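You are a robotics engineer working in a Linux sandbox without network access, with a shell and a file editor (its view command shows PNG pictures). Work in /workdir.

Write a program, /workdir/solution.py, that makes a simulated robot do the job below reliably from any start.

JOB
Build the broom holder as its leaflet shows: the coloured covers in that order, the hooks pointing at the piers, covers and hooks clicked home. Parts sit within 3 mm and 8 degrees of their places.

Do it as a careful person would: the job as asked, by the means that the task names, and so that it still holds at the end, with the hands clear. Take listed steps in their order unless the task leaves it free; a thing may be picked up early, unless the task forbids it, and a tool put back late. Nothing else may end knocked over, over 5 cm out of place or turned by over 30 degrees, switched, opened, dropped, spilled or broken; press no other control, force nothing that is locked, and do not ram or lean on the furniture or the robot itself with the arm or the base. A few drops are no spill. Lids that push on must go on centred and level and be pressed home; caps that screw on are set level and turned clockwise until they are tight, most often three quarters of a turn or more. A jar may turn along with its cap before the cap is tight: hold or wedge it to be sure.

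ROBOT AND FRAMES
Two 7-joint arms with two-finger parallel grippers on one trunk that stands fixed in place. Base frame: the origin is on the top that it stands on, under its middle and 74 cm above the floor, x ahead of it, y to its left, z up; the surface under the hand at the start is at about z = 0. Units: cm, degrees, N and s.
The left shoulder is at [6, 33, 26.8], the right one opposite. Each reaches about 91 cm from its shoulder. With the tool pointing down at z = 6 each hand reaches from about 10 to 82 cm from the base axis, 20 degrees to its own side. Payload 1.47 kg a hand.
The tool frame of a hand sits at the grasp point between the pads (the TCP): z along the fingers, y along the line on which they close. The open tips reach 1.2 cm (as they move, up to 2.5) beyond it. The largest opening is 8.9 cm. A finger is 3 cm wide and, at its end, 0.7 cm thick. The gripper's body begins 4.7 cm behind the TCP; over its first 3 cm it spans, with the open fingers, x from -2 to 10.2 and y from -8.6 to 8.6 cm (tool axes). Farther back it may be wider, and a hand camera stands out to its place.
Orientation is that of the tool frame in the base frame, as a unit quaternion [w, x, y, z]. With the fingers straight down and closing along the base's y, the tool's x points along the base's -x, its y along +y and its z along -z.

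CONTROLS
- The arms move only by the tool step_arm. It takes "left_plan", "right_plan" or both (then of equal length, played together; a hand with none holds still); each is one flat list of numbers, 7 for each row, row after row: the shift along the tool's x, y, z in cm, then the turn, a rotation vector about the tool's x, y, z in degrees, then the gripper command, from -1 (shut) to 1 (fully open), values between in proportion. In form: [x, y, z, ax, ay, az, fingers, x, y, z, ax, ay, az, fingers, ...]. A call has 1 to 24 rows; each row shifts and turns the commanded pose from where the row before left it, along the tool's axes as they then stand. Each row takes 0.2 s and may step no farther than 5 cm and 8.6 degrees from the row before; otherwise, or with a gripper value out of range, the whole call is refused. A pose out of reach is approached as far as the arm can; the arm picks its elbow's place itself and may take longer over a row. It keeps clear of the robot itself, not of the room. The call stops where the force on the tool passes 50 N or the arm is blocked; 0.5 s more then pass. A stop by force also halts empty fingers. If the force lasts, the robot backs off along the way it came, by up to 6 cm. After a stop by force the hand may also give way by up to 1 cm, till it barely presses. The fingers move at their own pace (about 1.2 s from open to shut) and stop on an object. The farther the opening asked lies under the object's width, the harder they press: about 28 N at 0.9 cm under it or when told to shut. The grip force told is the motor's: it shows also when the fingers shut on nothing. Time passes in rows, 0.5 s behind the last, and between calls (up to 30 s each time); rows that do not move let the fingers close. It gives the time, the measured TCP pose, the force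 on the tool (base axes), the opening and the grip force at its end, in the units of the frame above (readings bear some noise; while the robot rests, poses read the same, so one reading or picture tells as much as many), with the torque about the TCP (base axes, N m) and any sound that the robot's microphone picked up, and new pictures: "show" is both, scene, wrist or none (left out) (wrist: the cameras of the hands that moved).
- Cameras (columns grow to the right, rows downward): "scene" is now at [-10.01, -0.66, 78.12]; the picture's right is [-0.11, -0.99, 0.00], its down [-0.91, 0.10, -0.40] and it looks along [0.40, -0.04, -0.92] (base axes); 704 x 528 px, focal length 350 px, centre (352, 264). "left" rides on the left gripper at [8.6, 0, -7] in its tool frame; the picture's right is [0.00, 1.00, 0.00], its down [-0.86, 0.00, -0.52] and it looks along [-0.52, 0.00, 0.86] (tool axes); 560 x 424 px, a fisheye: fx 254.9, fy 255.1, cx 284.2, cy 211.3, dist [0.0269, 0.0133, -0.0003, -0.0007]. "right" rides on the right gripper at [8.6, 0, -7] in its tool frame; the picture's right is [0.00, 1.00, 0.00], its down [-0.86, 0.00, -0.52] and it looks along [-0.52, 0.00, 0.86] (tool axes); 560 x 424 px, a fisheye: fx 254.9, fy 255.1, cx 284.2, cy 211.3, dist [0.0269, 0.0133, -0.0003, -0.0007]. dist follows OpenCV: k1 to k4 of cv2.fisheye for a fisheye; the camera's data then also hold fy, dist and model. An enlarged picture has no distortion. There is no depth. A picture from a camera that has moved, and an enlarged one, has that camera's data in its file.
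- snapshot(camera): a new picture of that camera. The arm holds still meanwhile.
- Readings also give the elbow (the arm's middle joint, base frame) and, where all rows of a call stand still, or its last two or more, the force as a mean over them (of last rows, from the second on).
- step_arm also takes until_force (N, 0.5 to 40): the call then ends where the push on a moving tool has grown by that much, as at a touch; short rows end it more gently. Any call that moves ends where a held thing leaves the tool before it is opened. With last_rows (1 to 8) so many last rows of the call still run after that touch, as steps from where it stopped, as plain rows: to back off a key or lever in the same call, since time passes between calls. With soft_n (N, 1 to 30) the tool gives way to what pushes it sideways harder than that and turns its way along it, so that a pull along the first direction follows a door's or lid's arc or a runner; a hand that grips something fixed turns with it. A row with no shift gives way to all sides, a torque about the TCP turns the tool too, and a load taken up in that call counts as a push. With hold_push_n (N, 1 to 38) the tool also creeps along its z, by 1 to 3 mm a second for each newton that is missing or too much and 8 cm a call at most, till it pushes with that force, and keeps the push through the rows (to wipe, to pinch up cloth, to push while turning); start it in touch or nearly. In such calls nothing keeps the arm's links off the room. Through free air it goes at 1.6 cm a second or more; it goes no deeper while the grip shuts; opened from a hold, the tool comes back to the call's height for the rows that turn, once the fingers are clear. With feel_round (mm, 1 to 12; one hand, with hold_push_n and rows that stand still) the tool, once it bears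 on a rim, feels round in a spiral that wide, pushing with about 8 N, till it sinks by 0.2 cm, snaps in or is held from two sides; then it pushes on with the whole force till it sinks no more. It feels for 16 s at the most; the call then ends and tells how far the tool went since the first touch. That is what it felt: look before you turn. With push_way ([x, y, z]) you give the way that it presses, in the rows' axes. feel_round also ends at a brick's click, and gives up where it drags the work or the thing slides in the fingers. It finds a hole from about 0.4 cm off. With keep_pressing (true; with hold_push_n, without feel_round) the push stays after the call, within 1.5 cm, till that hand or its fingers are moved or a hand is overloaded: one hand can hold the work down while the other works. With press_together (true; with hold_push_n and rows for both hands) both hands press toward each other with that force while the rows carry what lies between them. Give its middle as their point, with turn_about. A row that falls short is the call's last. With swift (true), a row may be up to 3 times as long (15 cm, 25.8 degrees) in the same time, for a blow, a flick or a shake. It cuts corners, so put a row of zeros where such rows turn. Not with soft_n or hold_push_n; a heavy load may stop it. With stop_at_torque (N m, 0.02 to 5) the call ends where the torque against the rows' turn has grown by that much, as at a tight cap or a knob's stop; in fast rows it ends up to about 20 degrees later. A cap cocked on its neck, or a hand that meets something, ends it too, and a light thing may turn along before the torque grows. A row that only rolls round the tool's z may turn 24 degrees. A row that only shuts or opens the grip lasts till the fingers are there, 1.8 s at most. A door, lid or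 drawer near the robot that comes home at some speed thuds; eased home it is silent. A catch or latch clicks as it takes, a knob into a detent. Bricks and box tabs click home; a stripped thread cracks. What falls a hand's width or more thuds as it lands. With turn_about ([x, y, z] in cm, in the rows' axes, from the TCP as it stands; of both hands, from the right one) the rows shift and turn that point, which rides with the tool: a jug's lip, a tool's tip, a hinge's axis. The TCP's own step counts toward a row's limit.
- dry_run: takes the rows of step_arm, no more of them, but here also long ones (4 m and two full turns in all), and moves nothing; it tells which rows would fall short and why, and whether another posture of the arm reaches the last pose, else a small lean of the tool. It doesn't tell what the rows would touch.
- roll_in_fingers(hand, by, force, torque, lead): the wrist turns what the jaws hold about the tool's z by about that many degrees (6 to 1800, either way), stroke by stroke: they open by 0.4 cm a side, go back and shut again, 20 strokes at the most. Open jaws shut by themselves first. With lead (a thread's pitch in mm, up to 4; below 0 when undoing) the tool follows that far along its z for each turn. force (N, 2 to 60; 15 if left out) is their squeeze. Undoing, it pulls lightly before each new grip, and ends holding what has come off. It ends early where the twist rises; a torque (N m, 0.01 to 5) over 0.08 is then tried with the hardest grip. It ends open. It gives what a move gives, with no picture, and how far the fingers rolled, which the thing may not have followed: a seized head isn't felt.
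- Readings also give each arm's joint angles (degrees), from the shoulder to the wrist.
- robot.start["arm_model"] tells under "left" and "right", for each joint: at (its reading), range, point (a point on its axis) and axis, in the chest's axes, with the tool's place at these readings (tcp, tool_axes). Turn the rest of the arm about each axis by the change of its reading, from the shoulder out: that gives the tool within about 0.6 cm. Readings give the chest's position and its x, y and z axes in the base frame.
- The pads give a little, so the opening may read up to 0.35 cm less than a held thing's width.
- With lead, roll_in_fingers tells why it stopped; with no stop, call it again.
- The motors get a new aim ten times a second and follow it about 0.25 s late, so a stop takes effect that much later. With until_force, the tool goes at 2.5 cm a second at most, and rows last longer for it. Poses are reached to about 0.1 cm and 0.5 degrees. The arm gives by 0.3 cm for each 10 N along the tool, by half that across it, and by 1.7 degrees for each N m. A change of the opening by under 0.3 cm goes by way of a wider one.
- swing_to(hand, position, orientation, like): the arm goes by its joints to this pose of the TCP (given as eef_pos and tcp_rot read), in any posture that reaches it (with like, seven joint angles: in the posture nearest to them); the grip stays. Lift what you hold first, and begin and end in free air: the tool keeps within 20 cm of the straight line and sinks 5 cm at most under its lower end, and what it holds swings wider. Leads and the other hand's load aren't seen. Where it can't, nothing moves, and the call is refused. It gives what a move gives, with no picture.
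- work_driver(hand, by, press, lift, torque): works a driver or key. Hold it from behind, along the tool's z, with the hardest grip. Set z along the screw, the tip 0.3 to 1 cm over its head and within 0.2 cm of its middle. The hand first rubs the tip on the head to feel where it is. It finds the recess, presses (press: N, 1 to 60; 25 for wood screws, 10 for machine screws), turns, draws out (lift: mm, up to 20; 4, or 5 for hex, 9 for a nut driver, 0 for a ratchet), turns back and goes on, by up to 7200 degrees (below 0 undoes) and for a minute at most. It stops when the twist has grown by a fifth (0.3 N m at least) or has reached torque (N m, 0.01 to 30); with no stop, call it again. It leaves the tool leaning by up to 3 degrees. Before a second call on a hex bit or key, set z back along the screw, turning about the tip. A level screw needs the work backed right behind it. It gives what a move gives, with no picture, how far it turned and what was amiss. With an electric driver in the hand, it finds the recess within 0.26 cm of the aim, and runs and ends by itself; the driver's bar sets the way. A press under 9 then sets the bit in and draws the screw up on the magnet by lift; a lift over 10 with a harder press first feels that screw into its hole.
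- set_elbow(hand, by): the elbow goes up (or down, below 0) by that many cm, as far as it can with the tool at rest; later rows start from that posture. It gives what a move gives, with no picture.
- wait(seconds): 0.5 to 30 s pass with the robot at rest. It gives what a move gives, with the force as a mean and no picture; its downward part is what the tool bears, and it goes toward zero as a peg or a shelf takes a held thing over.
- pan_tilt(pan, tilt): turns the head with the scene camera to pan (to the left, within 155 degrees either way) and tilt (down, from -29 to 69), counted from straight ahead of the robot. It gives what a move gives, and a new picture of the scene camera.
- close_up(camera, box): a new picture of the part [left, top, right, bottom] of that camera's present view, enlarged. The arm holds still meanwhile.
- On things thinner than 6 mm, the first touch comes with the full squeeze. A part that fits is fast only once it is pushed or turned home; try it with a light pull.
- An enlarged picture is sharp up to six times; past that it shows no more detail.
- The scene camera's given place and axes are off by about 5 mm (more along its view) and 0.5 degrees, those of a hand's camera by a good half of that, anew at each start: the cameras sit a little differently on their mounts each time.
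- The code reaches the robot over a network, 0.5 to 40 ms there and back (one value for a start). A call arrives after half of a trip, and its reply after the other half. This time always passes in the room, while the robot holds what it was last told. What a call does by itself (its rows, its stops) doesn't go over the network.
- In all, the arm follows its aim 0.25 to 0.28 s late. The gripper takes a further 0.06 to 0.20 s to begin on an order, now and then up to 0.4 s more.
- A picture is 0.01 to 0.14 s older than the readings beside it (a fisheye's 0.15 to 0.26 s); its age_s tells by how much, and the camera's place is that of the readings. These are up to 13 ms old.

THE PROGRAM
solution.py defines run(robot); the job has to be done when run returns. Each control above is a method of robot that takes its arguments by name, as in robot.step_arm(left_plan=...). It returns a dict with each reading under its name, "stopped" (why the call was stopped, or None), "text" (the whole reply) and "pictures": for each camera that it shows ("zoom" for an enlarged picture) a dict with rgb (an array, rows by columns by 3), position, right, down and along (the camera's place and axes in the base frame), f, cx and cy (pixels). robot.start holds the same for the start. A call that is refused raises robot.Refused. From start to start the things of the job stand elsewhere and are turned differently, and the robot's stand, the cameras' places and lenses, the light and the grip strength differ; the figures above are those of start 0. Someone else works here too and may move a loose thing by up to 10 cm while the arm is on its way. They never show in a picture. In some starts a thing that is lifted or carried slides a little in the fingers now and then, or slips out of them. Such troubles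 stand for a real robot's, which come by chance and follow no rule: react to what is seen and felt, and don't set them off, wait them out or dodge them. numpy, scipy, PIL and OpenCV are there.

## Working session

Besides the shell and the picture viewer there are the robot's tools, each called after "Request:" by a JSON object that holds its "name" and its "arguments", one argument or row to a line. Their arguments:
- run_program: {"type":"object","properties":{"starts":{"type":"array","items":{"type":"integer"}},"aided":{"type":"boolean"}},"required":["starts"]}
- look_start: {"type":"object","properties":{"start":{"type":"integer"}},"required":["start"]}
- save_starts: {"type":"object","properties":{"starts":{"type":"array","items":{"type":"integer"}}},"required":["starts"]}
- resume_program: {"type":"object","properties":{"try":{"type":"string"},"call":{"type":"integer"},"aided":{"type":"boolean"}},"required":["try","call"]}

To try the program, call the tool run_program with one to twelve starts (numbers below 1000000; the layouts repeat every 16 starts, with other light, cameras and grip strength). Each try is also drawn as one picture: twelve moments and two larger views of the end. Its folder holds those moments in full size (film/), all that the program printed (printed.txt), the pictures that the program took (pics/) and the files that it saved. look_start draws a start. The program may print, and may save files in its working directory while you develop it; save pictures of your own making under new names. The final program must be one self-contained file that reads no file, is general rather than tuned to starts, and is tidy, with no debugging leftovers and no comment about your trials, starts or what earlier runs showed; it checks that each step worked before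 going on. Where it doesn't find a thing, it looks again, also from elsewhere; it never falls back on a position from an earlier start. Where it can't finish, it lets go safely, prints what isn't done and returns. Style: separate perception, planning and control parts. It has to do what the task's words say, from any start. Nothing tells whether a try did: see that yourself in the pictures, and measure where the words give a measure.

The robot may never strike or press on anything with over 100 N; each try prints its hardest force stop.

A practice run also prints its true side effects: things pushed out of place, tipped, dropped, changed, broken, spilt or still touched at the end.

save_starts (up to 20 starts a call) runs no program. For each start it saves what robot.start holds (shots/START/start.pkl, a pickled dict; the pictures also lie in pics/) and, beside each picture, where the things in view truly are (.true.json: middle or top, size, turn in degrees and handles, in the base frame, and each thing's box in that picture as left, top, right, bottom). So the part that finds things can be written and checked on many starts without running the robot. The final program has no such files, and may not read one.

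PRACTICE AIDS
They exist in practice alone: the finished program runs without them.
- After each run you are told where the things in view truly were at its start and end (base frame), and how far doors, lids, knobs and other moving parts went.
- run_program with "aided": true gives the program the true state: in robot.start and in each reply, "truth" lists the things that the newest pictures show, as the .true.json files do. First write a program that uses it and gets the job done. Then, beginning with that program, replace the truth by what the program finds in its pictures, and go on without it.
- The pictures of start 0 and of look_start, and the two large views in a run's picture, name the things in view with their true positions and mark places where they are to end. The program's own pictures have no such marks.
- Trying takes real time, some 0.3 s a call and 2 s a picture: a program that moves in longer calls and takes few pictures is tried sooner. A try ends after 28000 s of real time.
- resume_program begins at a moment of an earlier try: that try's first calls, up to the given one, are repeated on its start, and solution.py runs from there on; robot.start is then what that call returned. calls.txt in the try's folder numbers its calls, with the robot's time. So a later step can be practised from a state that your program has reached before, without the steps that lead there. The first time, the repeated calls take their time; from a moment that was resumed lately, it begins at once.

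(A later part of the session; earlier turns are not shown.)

View /workdir/pics/a.png

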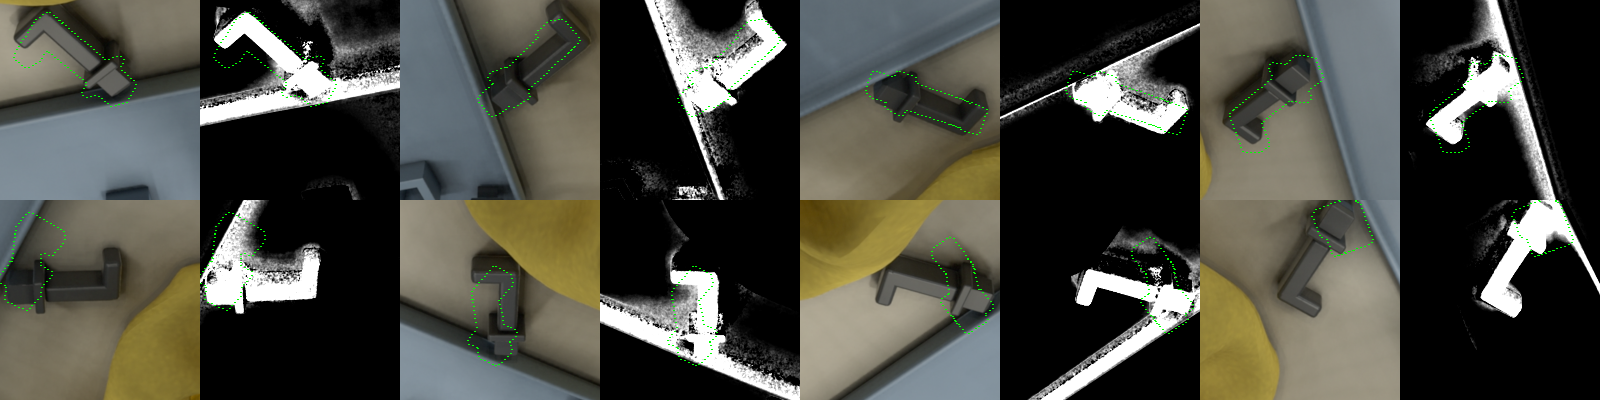

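```bash
cd /workdir && ls -la . src dev runs 2>/dev/null | head -100 && wc -l src/*.py dev/*.py
```

```text
.:
total 120
drwxr-xr-x  8 agent agent  4096 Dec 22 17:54 .
drwxr-xr-x 22 root  root   4096 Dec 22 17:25 ..
drwxr-xr-x  2 agent agent  4096 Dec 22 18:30 dev
-rw-r--r--  1 agent agent   769 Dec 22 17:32 mo.py
-rw-r--r--  1 agent agent   561 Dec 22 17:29 mont.py
drwxr-xr-x  2 agent agent  4096 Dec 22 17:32 pics
drwxr-xr-x 14 agent agent  4096 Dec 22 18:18 runs
drwxr-xr-x 18 agent agent  4096 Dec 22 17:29 shots
-rw-r--r--  1 agent agent 73673 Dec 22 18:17 solution.py
drwxr-xr-x  2 agent agent  4096 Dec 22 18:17 src
drwxr-xr-x  3 agent agent  4096 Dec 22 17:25 start0
-rw-r--r--  1 agent agent   840 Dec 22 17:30 tl.py

dev:
total 108
drwxr-xr-x 2 agent agent 4096 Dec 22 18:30 .
drwxr-xr-x 8 agent agent 4096 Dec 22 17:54 ..
-rw-r--r-- 1 agent agent 2308 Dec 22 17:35 base0.py
-rw-r--r-- 1 agent agent  598 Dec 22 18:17 collect.py
-rw-r--r-- 1 agent agent 1611 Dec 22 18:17 debug.py
-rw-r--r-- 1 agent agent 3126 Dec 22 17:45 exp1.py
-rw-r--r-- 1 agent agent 3895 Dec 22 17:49 exp2.py
-rw-r--r-- 1 agent agent 2580 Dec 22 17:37 kin0.py
-rw-r--r-- 1 agent agent 3439 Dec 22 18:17 lib.py
-rw-r--r-- 1 agent agent 1663 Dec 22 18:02 survey_run.py
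-rw-r--r-- 1 agent agent 1343 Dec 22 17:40 t1.py
-rw-r--r-- 1 agent agent 1206 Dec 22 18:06 t10.py
-rw-r--r-- 1 agent agent  910 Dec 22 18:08 t11.py
-rw-r--r-- 1 agent agent  868 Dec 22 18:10 t12.py
-rw-r--r-- 1 agent agent 1451 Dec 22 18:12 t13.py
-rw-r--r-- 1 agent agent 1343 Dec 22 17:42 t2.py
-rw-r--r-- 1 agent agent  294 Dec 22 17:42 t3.py
-rw-r--r-- 1 agent agent 2221 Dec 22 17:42 t4.py
-rw-r--r-- 1 agent agent 2432 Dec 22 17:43 t5.py
-rw-r--r-- 1 agent agent  890 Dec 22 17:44 t6.py
-rw-r--r-- 1 agent agent  756 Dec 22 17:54 t7.py
-rw-r--r-- 1 agent agent  730 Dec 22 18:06 t8.py
-rw-r--r-- 1 agent agent 1002 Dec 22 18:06 t9.py
-rw-r--r-- 1 agent agent  377 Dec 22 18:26 v1.py
-rw-r--r-- 1 agent agent  781 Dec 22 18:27 v2.py
-rw-r--r-- 1 agent agent  251 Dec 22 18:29 v3.py
-rw-r--r-- 1 agent agent  652 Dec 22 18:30 v4.py

runs:
total 56
drwxr-xr-x 14 agent agent 4096 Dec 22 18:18 .
drwxr-xr-x  8 agent agent 4096 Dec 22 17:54 ..
drwxr-xr-x  4 agent agent 4096 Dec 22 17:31 002_start0
drwxr-xr-x  4 agent agent 4096 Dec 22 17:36 003_start0
drwxr-xr-x  4 agent agent 4096 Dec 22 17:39 004_start0
drwxr-xr-x  4 agent agent 4096 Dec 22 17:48 005_start0
drwxr-xr-x  4 agent agent 4096 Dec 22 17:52 006_start0
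drwxr-xr-x  4 agent agent 4096 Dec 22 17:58 007_start0
drwxr-xr-x  4 agent agent 4096 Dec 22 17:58 007_start3
drwxr-xr-x  4 agent agent 4096 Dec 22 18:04 008_start104
drwxr-xr-x  4 agent agent 4096 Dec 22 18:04 008_start97
drwxr-xr-x  4 agent agent 4096 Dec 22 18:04 008_start99
drwxr-xr-x  4 agent agent 4096 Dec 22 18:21 009_start115
drwxr-xr-x  4 agent agent 4096 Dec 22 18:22 009_start96

src:
total 100
drwxr-xr-x 2 agent agent  4096 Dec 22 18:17 .
drwxr-xr-x 8 agent agent  4096 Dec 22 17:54 ..
-rw-r--r-- 1 agent agent   221 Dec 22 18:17 0_head.py
-rw-r--r-- 1 agent agent  3654 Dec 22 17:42 a_geometry.py
-rw-r--r-- 1 agent agent  7287 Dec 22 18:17 b_models.py
-rw-r--r-- 1 agent agent 11898 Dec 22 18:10 c_edges.py
-rw-r--r-- 1 agent agent 16245 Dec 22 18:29 d_search.py
-rw-r--r-- 1 agent agent  3592 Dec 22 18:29 e_world.py
-rw-r--r-- 1 agent agent  9975 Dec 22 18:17 f_arms.py
-rw-r--r-- 1 agent agent 12809 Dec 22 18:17 g_grasps.py
-rw-r--r-- 1 agent agent  6361 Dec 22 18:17 h_control.py
-rw-r--r-- 1 agent agent  5231 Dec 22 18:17 i_job.py
    11 src/0_head.py
   119 src/a_geometry.py
   146 src/b_models.py
   234 src/c_edges.py
   311 src/d_search.py
    78 src/e_world.py
   182 src/f_arms.py
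   245 src/g_grasps.py
   143 src/h_control.py
   112 src/i_job.py
    45 dev/base0.py
    14 dev/collect.py
    30 dev/debug.py
    46 dev/exp1.py
    56 dev/exp2.py
    49 dev/kin0.py
    57 dev/lib.py
    31 dev/survey_run.py
    20 dev/t1.py
    21 dev/t10.py
    14 dev/t11.py
    13 dev/t12.py
    19 dev/t13.py
    25 dev/t2.py
     5 dev/t3.py
    40 dev/t4.py
    37 dev/t5.py
    11 dev/t6.py
    13 dev/t7.py
    15 dev/t8.py
    17 dev/t9.py
     9 dev/v1.py
    13 dev/v2.py
     4 dev/v3.py
    10 dev/v4.py
  2195 total
```

```bash
cd /workdir && cat src/0_head.py src/a_geometry.py src/b_models.py
```

```text
import functools
import heapq
import itertools
from dataclasses import dataclass

import cv2
import numpy as np
from scipy import ndimage
from scipy.spatial import ConvexHull
from scipy.spatial.transform import Rotation

# --------------------------------------------------------------------------
# Geometry.  Poses are 4 x 4 matrices; units are cm, degrees and newtons.
# --------------------------------------------------------------------------

X, Y, Z = np.eye(3)


def unit(v):
    return v / np.linalg.norm(v, axis=-1, keepdims=True)


def shift(*p):
    T = np.eye(4)
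    T[:3, 3] = p
    return T


def turn(axis, degrees=1.0):
    """The turn about an axis; with no angle given, the axis is a rotation vector."""
    T = np.eye(4)
    T[:3, :3] = cv2.Rodrigues(np.radians(degrees) * np.asarray(axis, float))[0]
    return T


def frame(x, y, z, origin):
    T = shift(*origin)
    T[:3, :3] = np.column_stack([x, y, z])
    return T


def inverse(T):
    return frame(*T[:3, :3], -T[:3, :3].T @ T[:3, 3])


def carry(T, points):
    return np.asarray(points, float) @ T[:3, :3].T + T[:3, 3]


def nudge(T, d):
    """T shifted by d[:3] and turned about its own origin by d[3:], both in the outer axes."""
    out = turn(d[3:]) @ T
    out[:3, 3] = T[:3, 3] + d[:3]
    return out


def difference(A, B):
    """The nudge that takes B to A."""
    spin = Rotation.from_matrix(A[:3, :3] @ B[:3, :3].T).as_rotvec(degrees=True)
    return np.concatenate([A[:3, 3] - B[:3, 3], spin])


def gap(A, B):
    """Distance and angle between two poses."""
    d = difference(A, B)
    return np.linalg.norm(d[:3]), np.linalg.norm(d[3:])


def angle_between(a, b):
    return np.degrees(np.arccos(np.clip(unit(a) @ unit(b), -1, 1)))


def heading(v):
    return np.degrees(np.arctan2(v[1], v[0]))


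def ring(radius, z, x=0.0, y=0.0, corners=24):
    a = np.linspace(0, 2 * np.pi, corners, endpoint=False)
    return np.column_stack([x + radius * np.cos(a), y + radius * np.sin(a), np.full(corners, z)])


def rectangle(half_x, half_y, z, x=0.0, y=0.0):
    return np.array([[x + i * half_x, y + j * half_y, z] for i, j in ((-1, -1), (1, -1), (1, 1), (-1, 1))])


class Solid:
    """A convex body, known by its corners and by the planes that bound it."""

    def __init__(self, corners, planes=None):
        self.corners = np.asarray(corners, float)
        if planes is None:
            planes = np.unique(ConvexHull(self.corners).equations.round(5), axis=0)
        self.planes = planes

    def at(self, T):
        return Solid(carry(T, self.corners), self.planes @ inverse(T))

    def clearance(self, points):
        """How far the points lie outside (a lower bound; negative inside)."""
        return (points @ self.planes[:, :3].T + self.planes[:, 3]).max(-1)

    def meets(self, origin, rays, reach=np.inf):
        """Whether origin + t * ray is inside for some t between 0 and reach."""
        height = self.planes[:, :3] @ origin + self.planes[:, 3]
        slope = rays @ self.planes[:, :3].T
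        t = -height / np.where(np.abs(slope) < 1e-9, 1e-9, slope)
        first = np.where(slope < 0, t, 0).max(1)
        last = np.where(slope < 0, np.inf, t).min(1)
        return np.maximum(first, 0) < np.minimum(last, reach)


def block(xs, ys, zs, bevel=0.0):
    corners = np.array(list(itertools.product(xs, ys, zs)), float)
    if bevel:
        inward = bevel * np.sign(corners.mean(0) - corners)
        corners = np.vstack([corners + inward * (1 - axis) for axis in np.eye(3)])
    return Solid(corners)


def drum(radius, z0, z1, x=0.0, y=0.0, bevel=0.0, corners=24):
    levels = [(radius, z0 + bevel), (radius, z1 - bevel)]
    if bevel:
        levels += [(radius - bevel, z0), (radius - bevel, z1)]
    return Solid(np.vstack([ring(r, z, x, y, corners) for r, z in levels]))


def placed(solids, T):
    return [solid.at(T) for solid in solids]


# --------------------------------------------------------------------------
# Models: the kit, what stands round it, and the gripper
# --------------------------------------------------------------------------

class Shape:
    """Convex solids, the contrast of their outline (None: unused) and outlines marked on their faces."""

    def __init__(self, solids, contrast, marks=()):
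        self.solids, self.contrast, self.marks = solids, contrast, list(marks)
        self.corners = np.vstack([solid.corners for solid in solids])
        self.middle = (self.corners.min(0) + self.corners.max(0)) / 2


# The rail's x runs from the pier that has no stud to the far end, its y from the sockets to the piers.
PLATE_Z, PIER_Z, PIN_Z = 3.2, 6.0, 6.9
PIER_XS, PIER_Y, SOCKET_Y = (-16.0, -8.0, 0.0, 8.0, 16.0), 1.4, -3.0
AXLE_XS = tuple(x - 3.0 for x in PIER_XS[1:])
RAIL = Shape(
    [block((-19.5, 19.5), (-4.8, 4.8), (0, 1.8)), block((-17.5, 17.5), (-4.2, 4.2), (1.8, PLATE_Z))]
    + [block((x - 0.75, x + 0.75), (PIER_Y - 1.9, PIER_Y + 1.9), (PLATE_Z, PIER_Z)) for x in PIER_XS]
    + [drum(0.4, PIER_Z, PIN_Z, x, PIER_Y, corners=8) for x in PIER_XS[1:]],
    None,
    [(rectangle(17.5, 4.2, PLATE_Z), Z, -1)]
    + [(rectangle(0.52, 0.52, PLATE_Z, x, SOCKET_Y), Z, 1) for x in PIER_XS]
    + [(ring(0.415, PLATE_Z, x, PIER_Y), Z, 1) for x in AXLE_XS])
RAIL_HOLES = Shape(RAIL.solids, None, RAIL.marks[1:])

# Each part's origin is the middle of its underside as it is fitted; a hook's nose points along y.
AXLE = Shape([drum(0.4, 0, 4.9, bevel=0.12)], 0, [(ring(0.28, 4.9), Z, 0), (ring(0.28, 0), -Z, 0)])
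ROLLER = Shape([drum(1.66, 0, 2.72, bevel=0.1, corners=32)], 1,
               [(ring(0.44, 2.6), Z, 1), (ring(0.44, 0.12), -Z, 1)])
COVER = Shape([block((-2.4, 2.4), (-1.9, 1.9), (0, 1.1), 0.03)], 0,
              [(ring(0.47, z, x), side, 1) for x in (-1.5, 1.5) for z, side in ((1.1, Z), (0.0, -Z))])
COLOURS = ('red', 'yellow', 'green', 'blue')
HOOK_COLLAR = block((-0.8, 0.8), (-0.8, 0.8), (1.1, 1.43), 0.08)
HOOK = Shape([Solid(np.vstack([rectangle(0.39, 0.39, 0), rectangle(0.5, 0.5, 0.14), rectangle(0.5, 0.5, 1.1)])),
              HOOK_COLLAR,
              block((-0.56, 0.56), (-0.4, 0.4), (1.35, 4.3), 0.09),
              block((-0.56, 0.56), (-0.4, 1.48), (3.78, 4.5), 0.09)], 1)


@dataclass(eq=False)
class Kind:
    """What all parts of one sort have in common."""

    name: str
    shape: Shape
    symmetries: np.ndarray  # the poses that map the part onto itself
    pinches: tuple  # the axes along which fingers may close on it
    rests: tuple  # the turns in which it may be put down, each with a cost
    seats: list  # where it goes, in the rail's frame
    entry: float  # how far above its seat it first meets the rail
    clicks: bool


def symmetries(shape, spins):
    flip = shift(*shape.middle) @ turn(X, 180) @ shift(*-shape.middle)
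    return np.array([turn(Z, 360 * k / spins) @ end for end in (np.eye(4), flip) for k in range(spins)])


UPRIGHT = np.eye(4)
AXLES = Kind('axle', AXLE, symmetries(AXLE, 18), (Y,), ((turn(X, 90), 0),),
             [shift(x, PIER_Y, 2.0) for x in AXLE_XS], 1.2, False)
ROLLERS = Kind('roller', ROLLER, symmetries(ROLLER, 18), (Y,), ((UPRIGHT, 0),),
               [shift(x, PIER_Y, PLATE_Z) for x in AXLE_XS], PIN_Z - PLATE_Z, False)
COVERS = Kind('cover', COVER, symmetries(COVER, 2), (Y, X), ((UPRIGHT, 0),),
              [shift(x + 1.5, PIER_Y, PIER_Z) for x in AXLE_XS], PIN_Z - PIER_Z, True)
HOOKS = Kind('hook', HOOK, np.array([UPRIGHT]), (X, -X, Y, -Y, Z, -Z),
             ((UPRIGHT, 0), (turn(X, 98), 1.0), (turn(X, -75), 1.2), (turn(Y, 94), 2.0), (turn(Y, -94), 2.0)),
             [shift(x, SOCKET_Y, 2.1) for x in PIER_XS], 1.1, True)

TRAY_HALF, TRAY_FLOOR, TRAY_RIM = np.array([13.75, 9.75]), 0.4, 1.5
RACK_X, RACK_AXLE_YS = -9.7, (-6.6, -2.2, 2.2, 6.6)


def tray_shape(racks, hole):
    """A tray with racks, each given by its x, its height and the y of its holes."""
    x, y = TRAY_HALF
    solids = [block((-x, x), (-y, y), (0, TRAY_FLOOR))]
    for s in (-1, 1):
        solids += [block((s * (x - 0.45), s * x), (-y, y), (0, TRAY_RIM)),
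                   block((-x, x), (s * (y - 0.45), s * y), (0, TRAY_RIM))]
    marks = [(rectangle(x, y, TRAY_RIM), Z, 1)]
    for x, z, ys in racks:
        solids.append(block((x - 1.1, x + 1.1), (ys[0] - 1.1, ys[-1] + 1.1), (0, z)))
        marks += [(rectangle(1.1, ys[-1] + 1.1, z, x), Z, -1)] + [(rectangle(hole, hole, z, x, y), Z, 1) for y in ys if hole]
    return Shape(solids, None, marks)


AXLE_TRAY = tray_shape([(RACK_X, 1.8, RACK_AXLE_YS)], 0)
HOOK_TRAY = tray_shape([(RACK_X, 1.6, (-5, 0, 5)), (RACK_X + 5, 1.6, (-2.5, 2.5))], 0.55)

# The leaflet's origin is the middle of its lower edge; it leans back along x.  SHEET has x to the reader's right.
SHEET, SHEET_SIZE = turn(Y, 30) @ frame(-Y, Z, -X, (0, 21, 0)), np.array([42.0, 29.7])
SHEET_CORNERS = carry(SHEET, rectangle(*SHEET_SIZE / 2, 0, *SHEET_SIZE / 2))
LEAFLET = Shape([Solid(np.vstack([SHEET_CORNERS, SHEET_CORNERS[2:] * [1.1, 1, 0]]))], None,
                [(SHEET_CORNERS, SHEET[:3, 2], 0)])

WALL = block((17, 60), (-150, 150), (0, 120))
HEAD_STAND = [drum(6.0, 0, 8.5, corners=12), block((-13, 8), (-3, 3), (8, 12)), block((-9, 2.5), (-4, 4), (12, 75))]


def finger_tip(width):
    """How far the finger tips reach beyond the TCP at this opening."""
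    return np.sqrt(5.5 ** 2 - (width / 2 - 0.9) ** 2) - 2.99


@functools.lru_cache(maxsize=None)
def finger_solids(width):
    tip, inner = finger_tip(width), width / 2
    outer = max(5.5, inner + 4.2)
    solids = []
    for s in (-1, 1):
        link = ((inner + 0.3, 3.7), (inner + 1.7, 3.7), (outer, 6.5), (outer, 8.0), (inner + 0.3, 8.0))
        solids += [block((-1.5, 1.5), (s * inner, s * (inner + 0.7)), (tip - 4.2, tip)),
                   block((-0.9, 0.9), (s * (inner + 0.5), s * (inner + 1.4)), (tip - 4.6, tip - 1.1)),
                   Solid([[x, s * y, tip - back] for x in (-1.2, 1.2) for y, back in link])]
    return solids


PALM = [Solid(np.vstack([rectangle(2.0, 5.2, -4.7), rectangle(3.3, 5.2, -9.0), rectangle(3.8, 4.4, -14.5)])),
        block((-5.6, -2.5), (-1.5, 1.5), (-11.7, -7.7)),
        block((-1.3, 1.3), (-1.3, 1.3), (-2.5, 0.1)).at(shift(8.6, 0, -7) @ turn(Y, -31.2)),
        Solid([[x, y, z - dz] for x, z in ((3, -11.0), (8.6, -7.8)) for y in (-1, 1) for dz in (0, 1.2)])]


def skin(solid, spacing):
    """Points spread over a solid's surface."""
    points = [solid.corners]
    for a, b, c in solid.corners[ConvexHull(solid.corners).simplices]:
        n = int(np.ceil(max(np.linalg.norm(b - a), np.linalg.norm(c - a), np.linalg.norm(c - b)) / spacing))
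        points.append([a + (b - a) * i / n + (c - a) * j / n for i in range(n + 1) for j in range(n + 1 - i)])
    points = np.vstack(points)
    return points[np.unique(np.round(points / spacing), axis=0, return_index=True)[1]]


@functools.lru_cache(maxsize=None)
def finger_points(width):
    """Points on the fingers, closest together at the tips."""
    fine, coarse = (np.vstack([skin(solid, spacing) for solid in finger_solids(width)]) for spacing in (0.45, 1.1))
    return np.vstack([fine[fine[:, 2] > finger_tip(width) - 1.6], coarse])


PALM_POINTS = np.vstack([skin(solid, 1.6) for solid in PALM])
```

```bash
cd /workdir && cat src/c_edges.py
```

```text
# --------------------------------------------------------------------------
# Perception 1: pictures, and fitting the edges of a known shape to them
# --------------------------------------------------------------------------

class Lens:
    """A pinhole or fisheye lens; points are in the camera's own frame."""

    def __init__(self, picture):
        self.f = np.array([picture['f'], picture.get('fy', picture['f'])])
        self.centre = np.array([picture['cx'], picture['cy']]) - 0.5
        self.bend = np.append(np.asarray(picture['dist'])[3::-1], 1.0) if picture.get('model') == 'fisheye' else None

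    def project(self, points):
        if self.bend is None:
            return self.f * points[..., :2] / np.maximum(points[..., 2:], 1e-3) + self.centre
        aside = np.linalg.norm(points[..., :2], axis=-1, keepdims=True) + 1e-9
        angle = np.minimum(np.arctan2(aside, points[..., 2:]), 1.6)
        return self.f * angle * np.polyval(self.bend, angle ** 2) * points[..., :2] / aside + self.centre

    def rays(self, pixels):
        flat = (pixels - self.centre) / self.f
        if self.bend is not None:
            angle = radius = np.linalg.norm(flat, axis=-1, keepdims=True) + 1e-9
            for _ in range(6):
                angle = radius / np.polyval(self.bend, angle ** 2)
            flat = flat * np.tan(np.minimum(angle, 1.5)) / radius
        return np.concatenate([flat, np.ones_like(flat[..., :1])], -1)


class HandCamera:
    """What is known of a hand's camera: its pose on the tool, and the hue that it sees on the table."""

    def __init__(self, picture, tool):
        along = unit(np.array(picture['along']))
        down = unit(np.cross(along, picture['right']))
        self.mount = inverse(tool) @ frame(np.cross(down, along), down, along, picture['position'])
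        self.lens, self.size = Lens(picture), np.array(picture['rgb'].shape[1::-1])
        self.table_hue = np.zeros(2)


class View:
    """A hand camera's picture, with the tool pose that it was taken from and the solids that screen it."""

    def __init__(self, picture, tool, source, screens=()):
        self.image = cv2.GaussianBlur(picture['rgb'].astype(np.float32), (0, 0), 0.8)
        self.lens = Lens(picture)
        self.size = np.array(self.image.shape[1::-1])
        self.tool, self.source, self.screens = tool, source, list(screens)

    @property
    def camera(self):
        return self.tool @ self.source.mount

    def project(self, points):
        return self.lens.project(carry(inverse(self.camera), points))

    def rays(self, pixels):
        """Directions (base axes) through the pixels, each one cm long along the camera's axis."""
        return self.lens.rays(pixels) @ self.camera[:3, :3].T

    def scale(self, point):
        """Pixels per cm at this point."""
        local = carry(inverse(self.camera), point)
        return self.lens.f[0] / max(local[2] if self.lens.bend is None else np.linalg.norm(local), 1.0)

    def inside(self, pixels, margin=0.0):
        framed = ((pixels >= margin) & (pixels <= self.size - 1 - margin)).all(-1)
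        if self.lens.bend is None:
            return framed
        return framed & (np.linalg.norm((pixels - self.lens.centre) / self.lens.f, axis=-1) < 1.08)

    def hidden(self, solids, pixels, depth=np.inf):
        origin, rays = self.camera[:3, 3], self.rays(pixels)
        hit = np.zeros(len(pixels), bool)
        for solid in solids:
            hit |= solid.meets(origin, rays, depth)
        return hit


def lookup(image, pixels):
    """Bilinear samples of an image at an array of pixels with two leading axes."""
    return cv2.remap(image, pixels.astype(np.float32), None, cv2.INTER_LINEAR, borderMode=cv2.BORDER_REPLICATE)


def trace(view, T, corners, spacing):
    """Points along the outline of convex corners as the view sees it, with outward normals."""
    flat = view.project(carry(T, corners))
    a = cv2.convexHull(flat.astype(np.float32), returnPoints=False)[:, 0]
    b = np.roll(a, -1)
    length = np.linalg.norm(flat[b] - flat[a], axis=1) + 1e-9
    end = np.cumsum(length)
    count = int(np.clip(end[-1] / spacing, 8, 160))
    s = (np.arange(count) + 0.5) * end[-1] / count
    k = np.searchsorted(end, s)
    points = corners[b[k]] + ((end[k] - s) / length[k])[:, None] * (corners[a[k]] - corners[b[k]])
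    along = (flat[b[k]] - flat[a[k]]) / length[k, None]
    return points, np.column_stack([along[:, 1], -along[:, 0]])


def expected_edges(view, shape, T, others=(), spacing=5.0):
    """The shape's edges that the view should show: points (shape frame), normals and contrasts."""
    own, camera = placed(shape.solids, T), view.camera
    front = list(others) + view.screens
    found = [(np.zeros((0, 3)), np.zeros((0, 2)), np.zeros(0))]
    outlines = [] if shape.contrast is None else [(s.corners, None, shape.contrast) for s in shape.solids]
    for corners, facing, contrast in outlines + shape.marks:
        if facing is not None and unit(camera[:3, 3] - carry(T, corners.mean(0))) @ T[:3, :3] @ facing < 0.25:
            continue
        points, normals = trace(view, T, corners, spacing)
        found.append((points, normals, np.full(len(points), contrast + (10 if facing is None else 0))))
    points, normals, contrast = (np.concatenate(column) for column in zip(*found))
    rim = contrast > 5
    world = carry(T, points)
    pixels, depth = view.project(world), carry(inverse(camera), world)[:, 2]
    keep = view.inside(pixels, 4) & (depth > 1)
    keep &= ~view.hidden(own, pixels + 2.5 * normals * rim[:, None], np.where(rim, np.inf, depth - 0.25))
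    keep &= ~view.hidden(front, pixels + 2.5 * normals, depth - 0.25)
    return points[keep], normals[keep], (contrast - 10 * rim)[keep]


def edge_strength(view, pixels, normals, contrast):
    """How sharply the colour changes across edges, for rows of pixels with one column for each edge.

    A contrast of 1 asks for a darker inside, -1 for a lighter one, 0 for any change.
    """
    inner, outer = (lookup(view.image, pixels + side * normals) for side in (-1.2, 1.2))
    change = (outer - inner) / np.sqrt(0.5 * (outer + inner).mean(-1, keepdims=True) + 10) / 8
    light = change.mean(-1)
    hue = np.linalg.norm(change - light[..., None], axis=-1)
    signed = light * contrast
    return np.where(contrast == 0, np.abs(light), np.maximum(signed, -0.3 * signed)) + hue


class Sighting:
    """The edges that one view shows within some reach (cm) of where a shape's edges are expected."""

    FAINT = 0.035

    def __init__(self, view, shape, T, reach, others=()):
        self.view = view
        self.points, self.normals, contrast = expected_edges(view, shape, T, others)
        self.scale = view.scale(T[:3, 3])
        self.target = view.project(carry(T, self.points))
        self.strength = np.zeros(len(self.points))
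        if not len(self.points):
            return
        span = int(np.clip(reach * self.scale, 3, 60))
        steps = np.arange(-span - 1.0, span + 2)
        s = edge_strength(view, self.target + steps[:, None, None] * self.normals, self.normals, contrast).T
        left, middle, right = s[:, :-2], s[:, 1:-1], s[:, 2:]
        merit = np.sqrt(middle) * ((middle >= left) & (middle >= right)) * (1 - 0.5 * (steps[1:-1] / span) ** 2)
        best = np.arange(len(s)), merit.argmax(1)
        fine = 0.5 * (right[best] - left[best]) / np.maximum(2 * middle[best] - left[best] - right[best], 1e-6)
        self.target = self.target + (steps[1:-1][best[1]] + np.clip(fine, -0.5, 0.5))[:, None] * self.normals
        self.strength = np.where(merit[best] > 0, middle[best], 0)

    def errors(self, T):
        """Edge errors (cm), their weights, the points and the errors' slopes by the points."""
        world = carry(T, self.points)
        probes = world + 0.01 * np.vstack([np.zeros(3), np.eye(3)])[:, None]
        error = ((self.view.project(probes) - self.target) * self.normals).sum(-1) / self.scale
        weight = np.clip(self.strength / self.FAINT - 0.7, 0, 2) / 2
        return error[0], weight, world, (error[1:] - error[0]).T / 0.01

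    def agreement(self, T):
        """For each expected edge point, how well (0 to 1) the picture bears it out."""
        error, weight, _, _ = self.errors(T)
        return np.minimum(2 * weight, 1) * np.exp(-0.5 * (error / (0.025 + 0.6 / self.scale)) ** 2)


def pose_slopes(world, slope, origin):
    return np.hstack([slope, np.radians(np.cross(world - origin, slope))])


def fit_shape(views, shape, T, doubt, reaches=(0.4, 0.2, 0.1, 0.06), others=()):
    """The pose near T whose edges best match the views, and the share of its edges that were seen.

    doubt gives how far T may be off, along and about the base axes, or a full 6 x 6 stiffness.
    """
    stiffness = np.diag(1 / np.square(doubt)) if np.ndim(doubt) == 1 else doubt
    guess = T
    for reach in reaches:
        sightings = [Sighting(view, shape, T, reach, others) for view in views]
        for _ in range(4):
            H, g = stiffness.copy(), stiffness @ difference(T, guess)
            for sighting in sightings:
                error, weight, world, slope = sighting.errors(T)
                J = pose_slopes(world, slope, T[:3, 3])
                weight = weight / (1 + (error / (0.3 * reach)) ** 2) ** 2 / (0.05 + 0.5 * reach) ** 2
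                H += J.T @ (weight[:, None] * J)
                g += J.T @ (weight * error)
            T = nudge(T, -np.linalg.solve(H, g))
    seen = np.concatenate([sighting.agreement(T) for sighting in sightings])
    return T, seen.sum() / max(len(seen), 25)


def slid(views, shape, T, radius, others=()):
    """T shifted sideways, within a radius, to where the views show most of the shape's edges."""
    offsets = np.mgrid[-radius:radius:21j, -radius:radius:21j, :1].reshape(3, -1).T
    score = -1e-3 * np.linalg.norm(offsets, axis=1)
    for view in views:
        points, normals, contrast = expected_edges(view, shape, T, others, spacing=8.0)
        if len(points):
            pixels = view.project(carry(T, points) + offsets[:, None])
            blur = 0.03 * radius * view.scale(T[:3, 3])
            strength = [edge_strength(view, pixels + side * normals, normals, contrast) for side in (-blur, 0, blur)]
            score += np.minimum(np.max(strength, 0), 0.2).sum(1)
    return shift(*offsets[score.argmax()]) @ T


def calibrate(views, shape, T, starts):
    """Fit a level shape's pose together with the pose of the views' camera on its hand.

    starts gives, for each view, where that view alone shows the shape.
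    """
    source = views[0].source
    stiffness = np.diag(1 / np.square([5, 5, 0.5, 0.02, 0.02, 10] + [0.5] * 3 + [0.7] * 3))
    guess, given = T, source.mount
    for stage, reach in enumerate((0.4, 0.25, 0.12, 0.06, 0.06)):
        sightings = [Sighting(view, shape, T if stage else start, reach) for view, start in zip(views, starts)]
        for tolerance in (0.3 * reach,) * 4 if stage else (2.0, 1.0, 0.5, 0.25, 0.12):
            H = stiffness.copy()
            g = stiffness @ np.concatenate([difference(T, guess), difference(source.mount, given)])
            for sighting in sightings:
                error, weight, world, slope = sighting.errors(T)
                axes, eye = sighting.view.tool[:3, :3], sighting.view.camera[:3, 3]
                by_camera = -pose_slopes(world, slope, eye)
                J = np.hstack([pose_slopes(world, slope, T[:3, 3]), by_camera[:, :3] @ axes, by_camera[:, 3:] @ axes])
                weight = weight / (1 + (error / tolerance) ** 2) ** 2 / (0.05 + 0.5 * reach) ** 2
                H += J.T @ (weight[:, None] * J)
                g += J.T @ (weight * error)
            step = -np.linalg.solve(H, g)
            T, source.mount = nudge(T, step[:6]), nudge(source.mount, step[6:])
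    return T, np.concatenate([sighting.agreement(T) for sighting in sightings]).mean()
```

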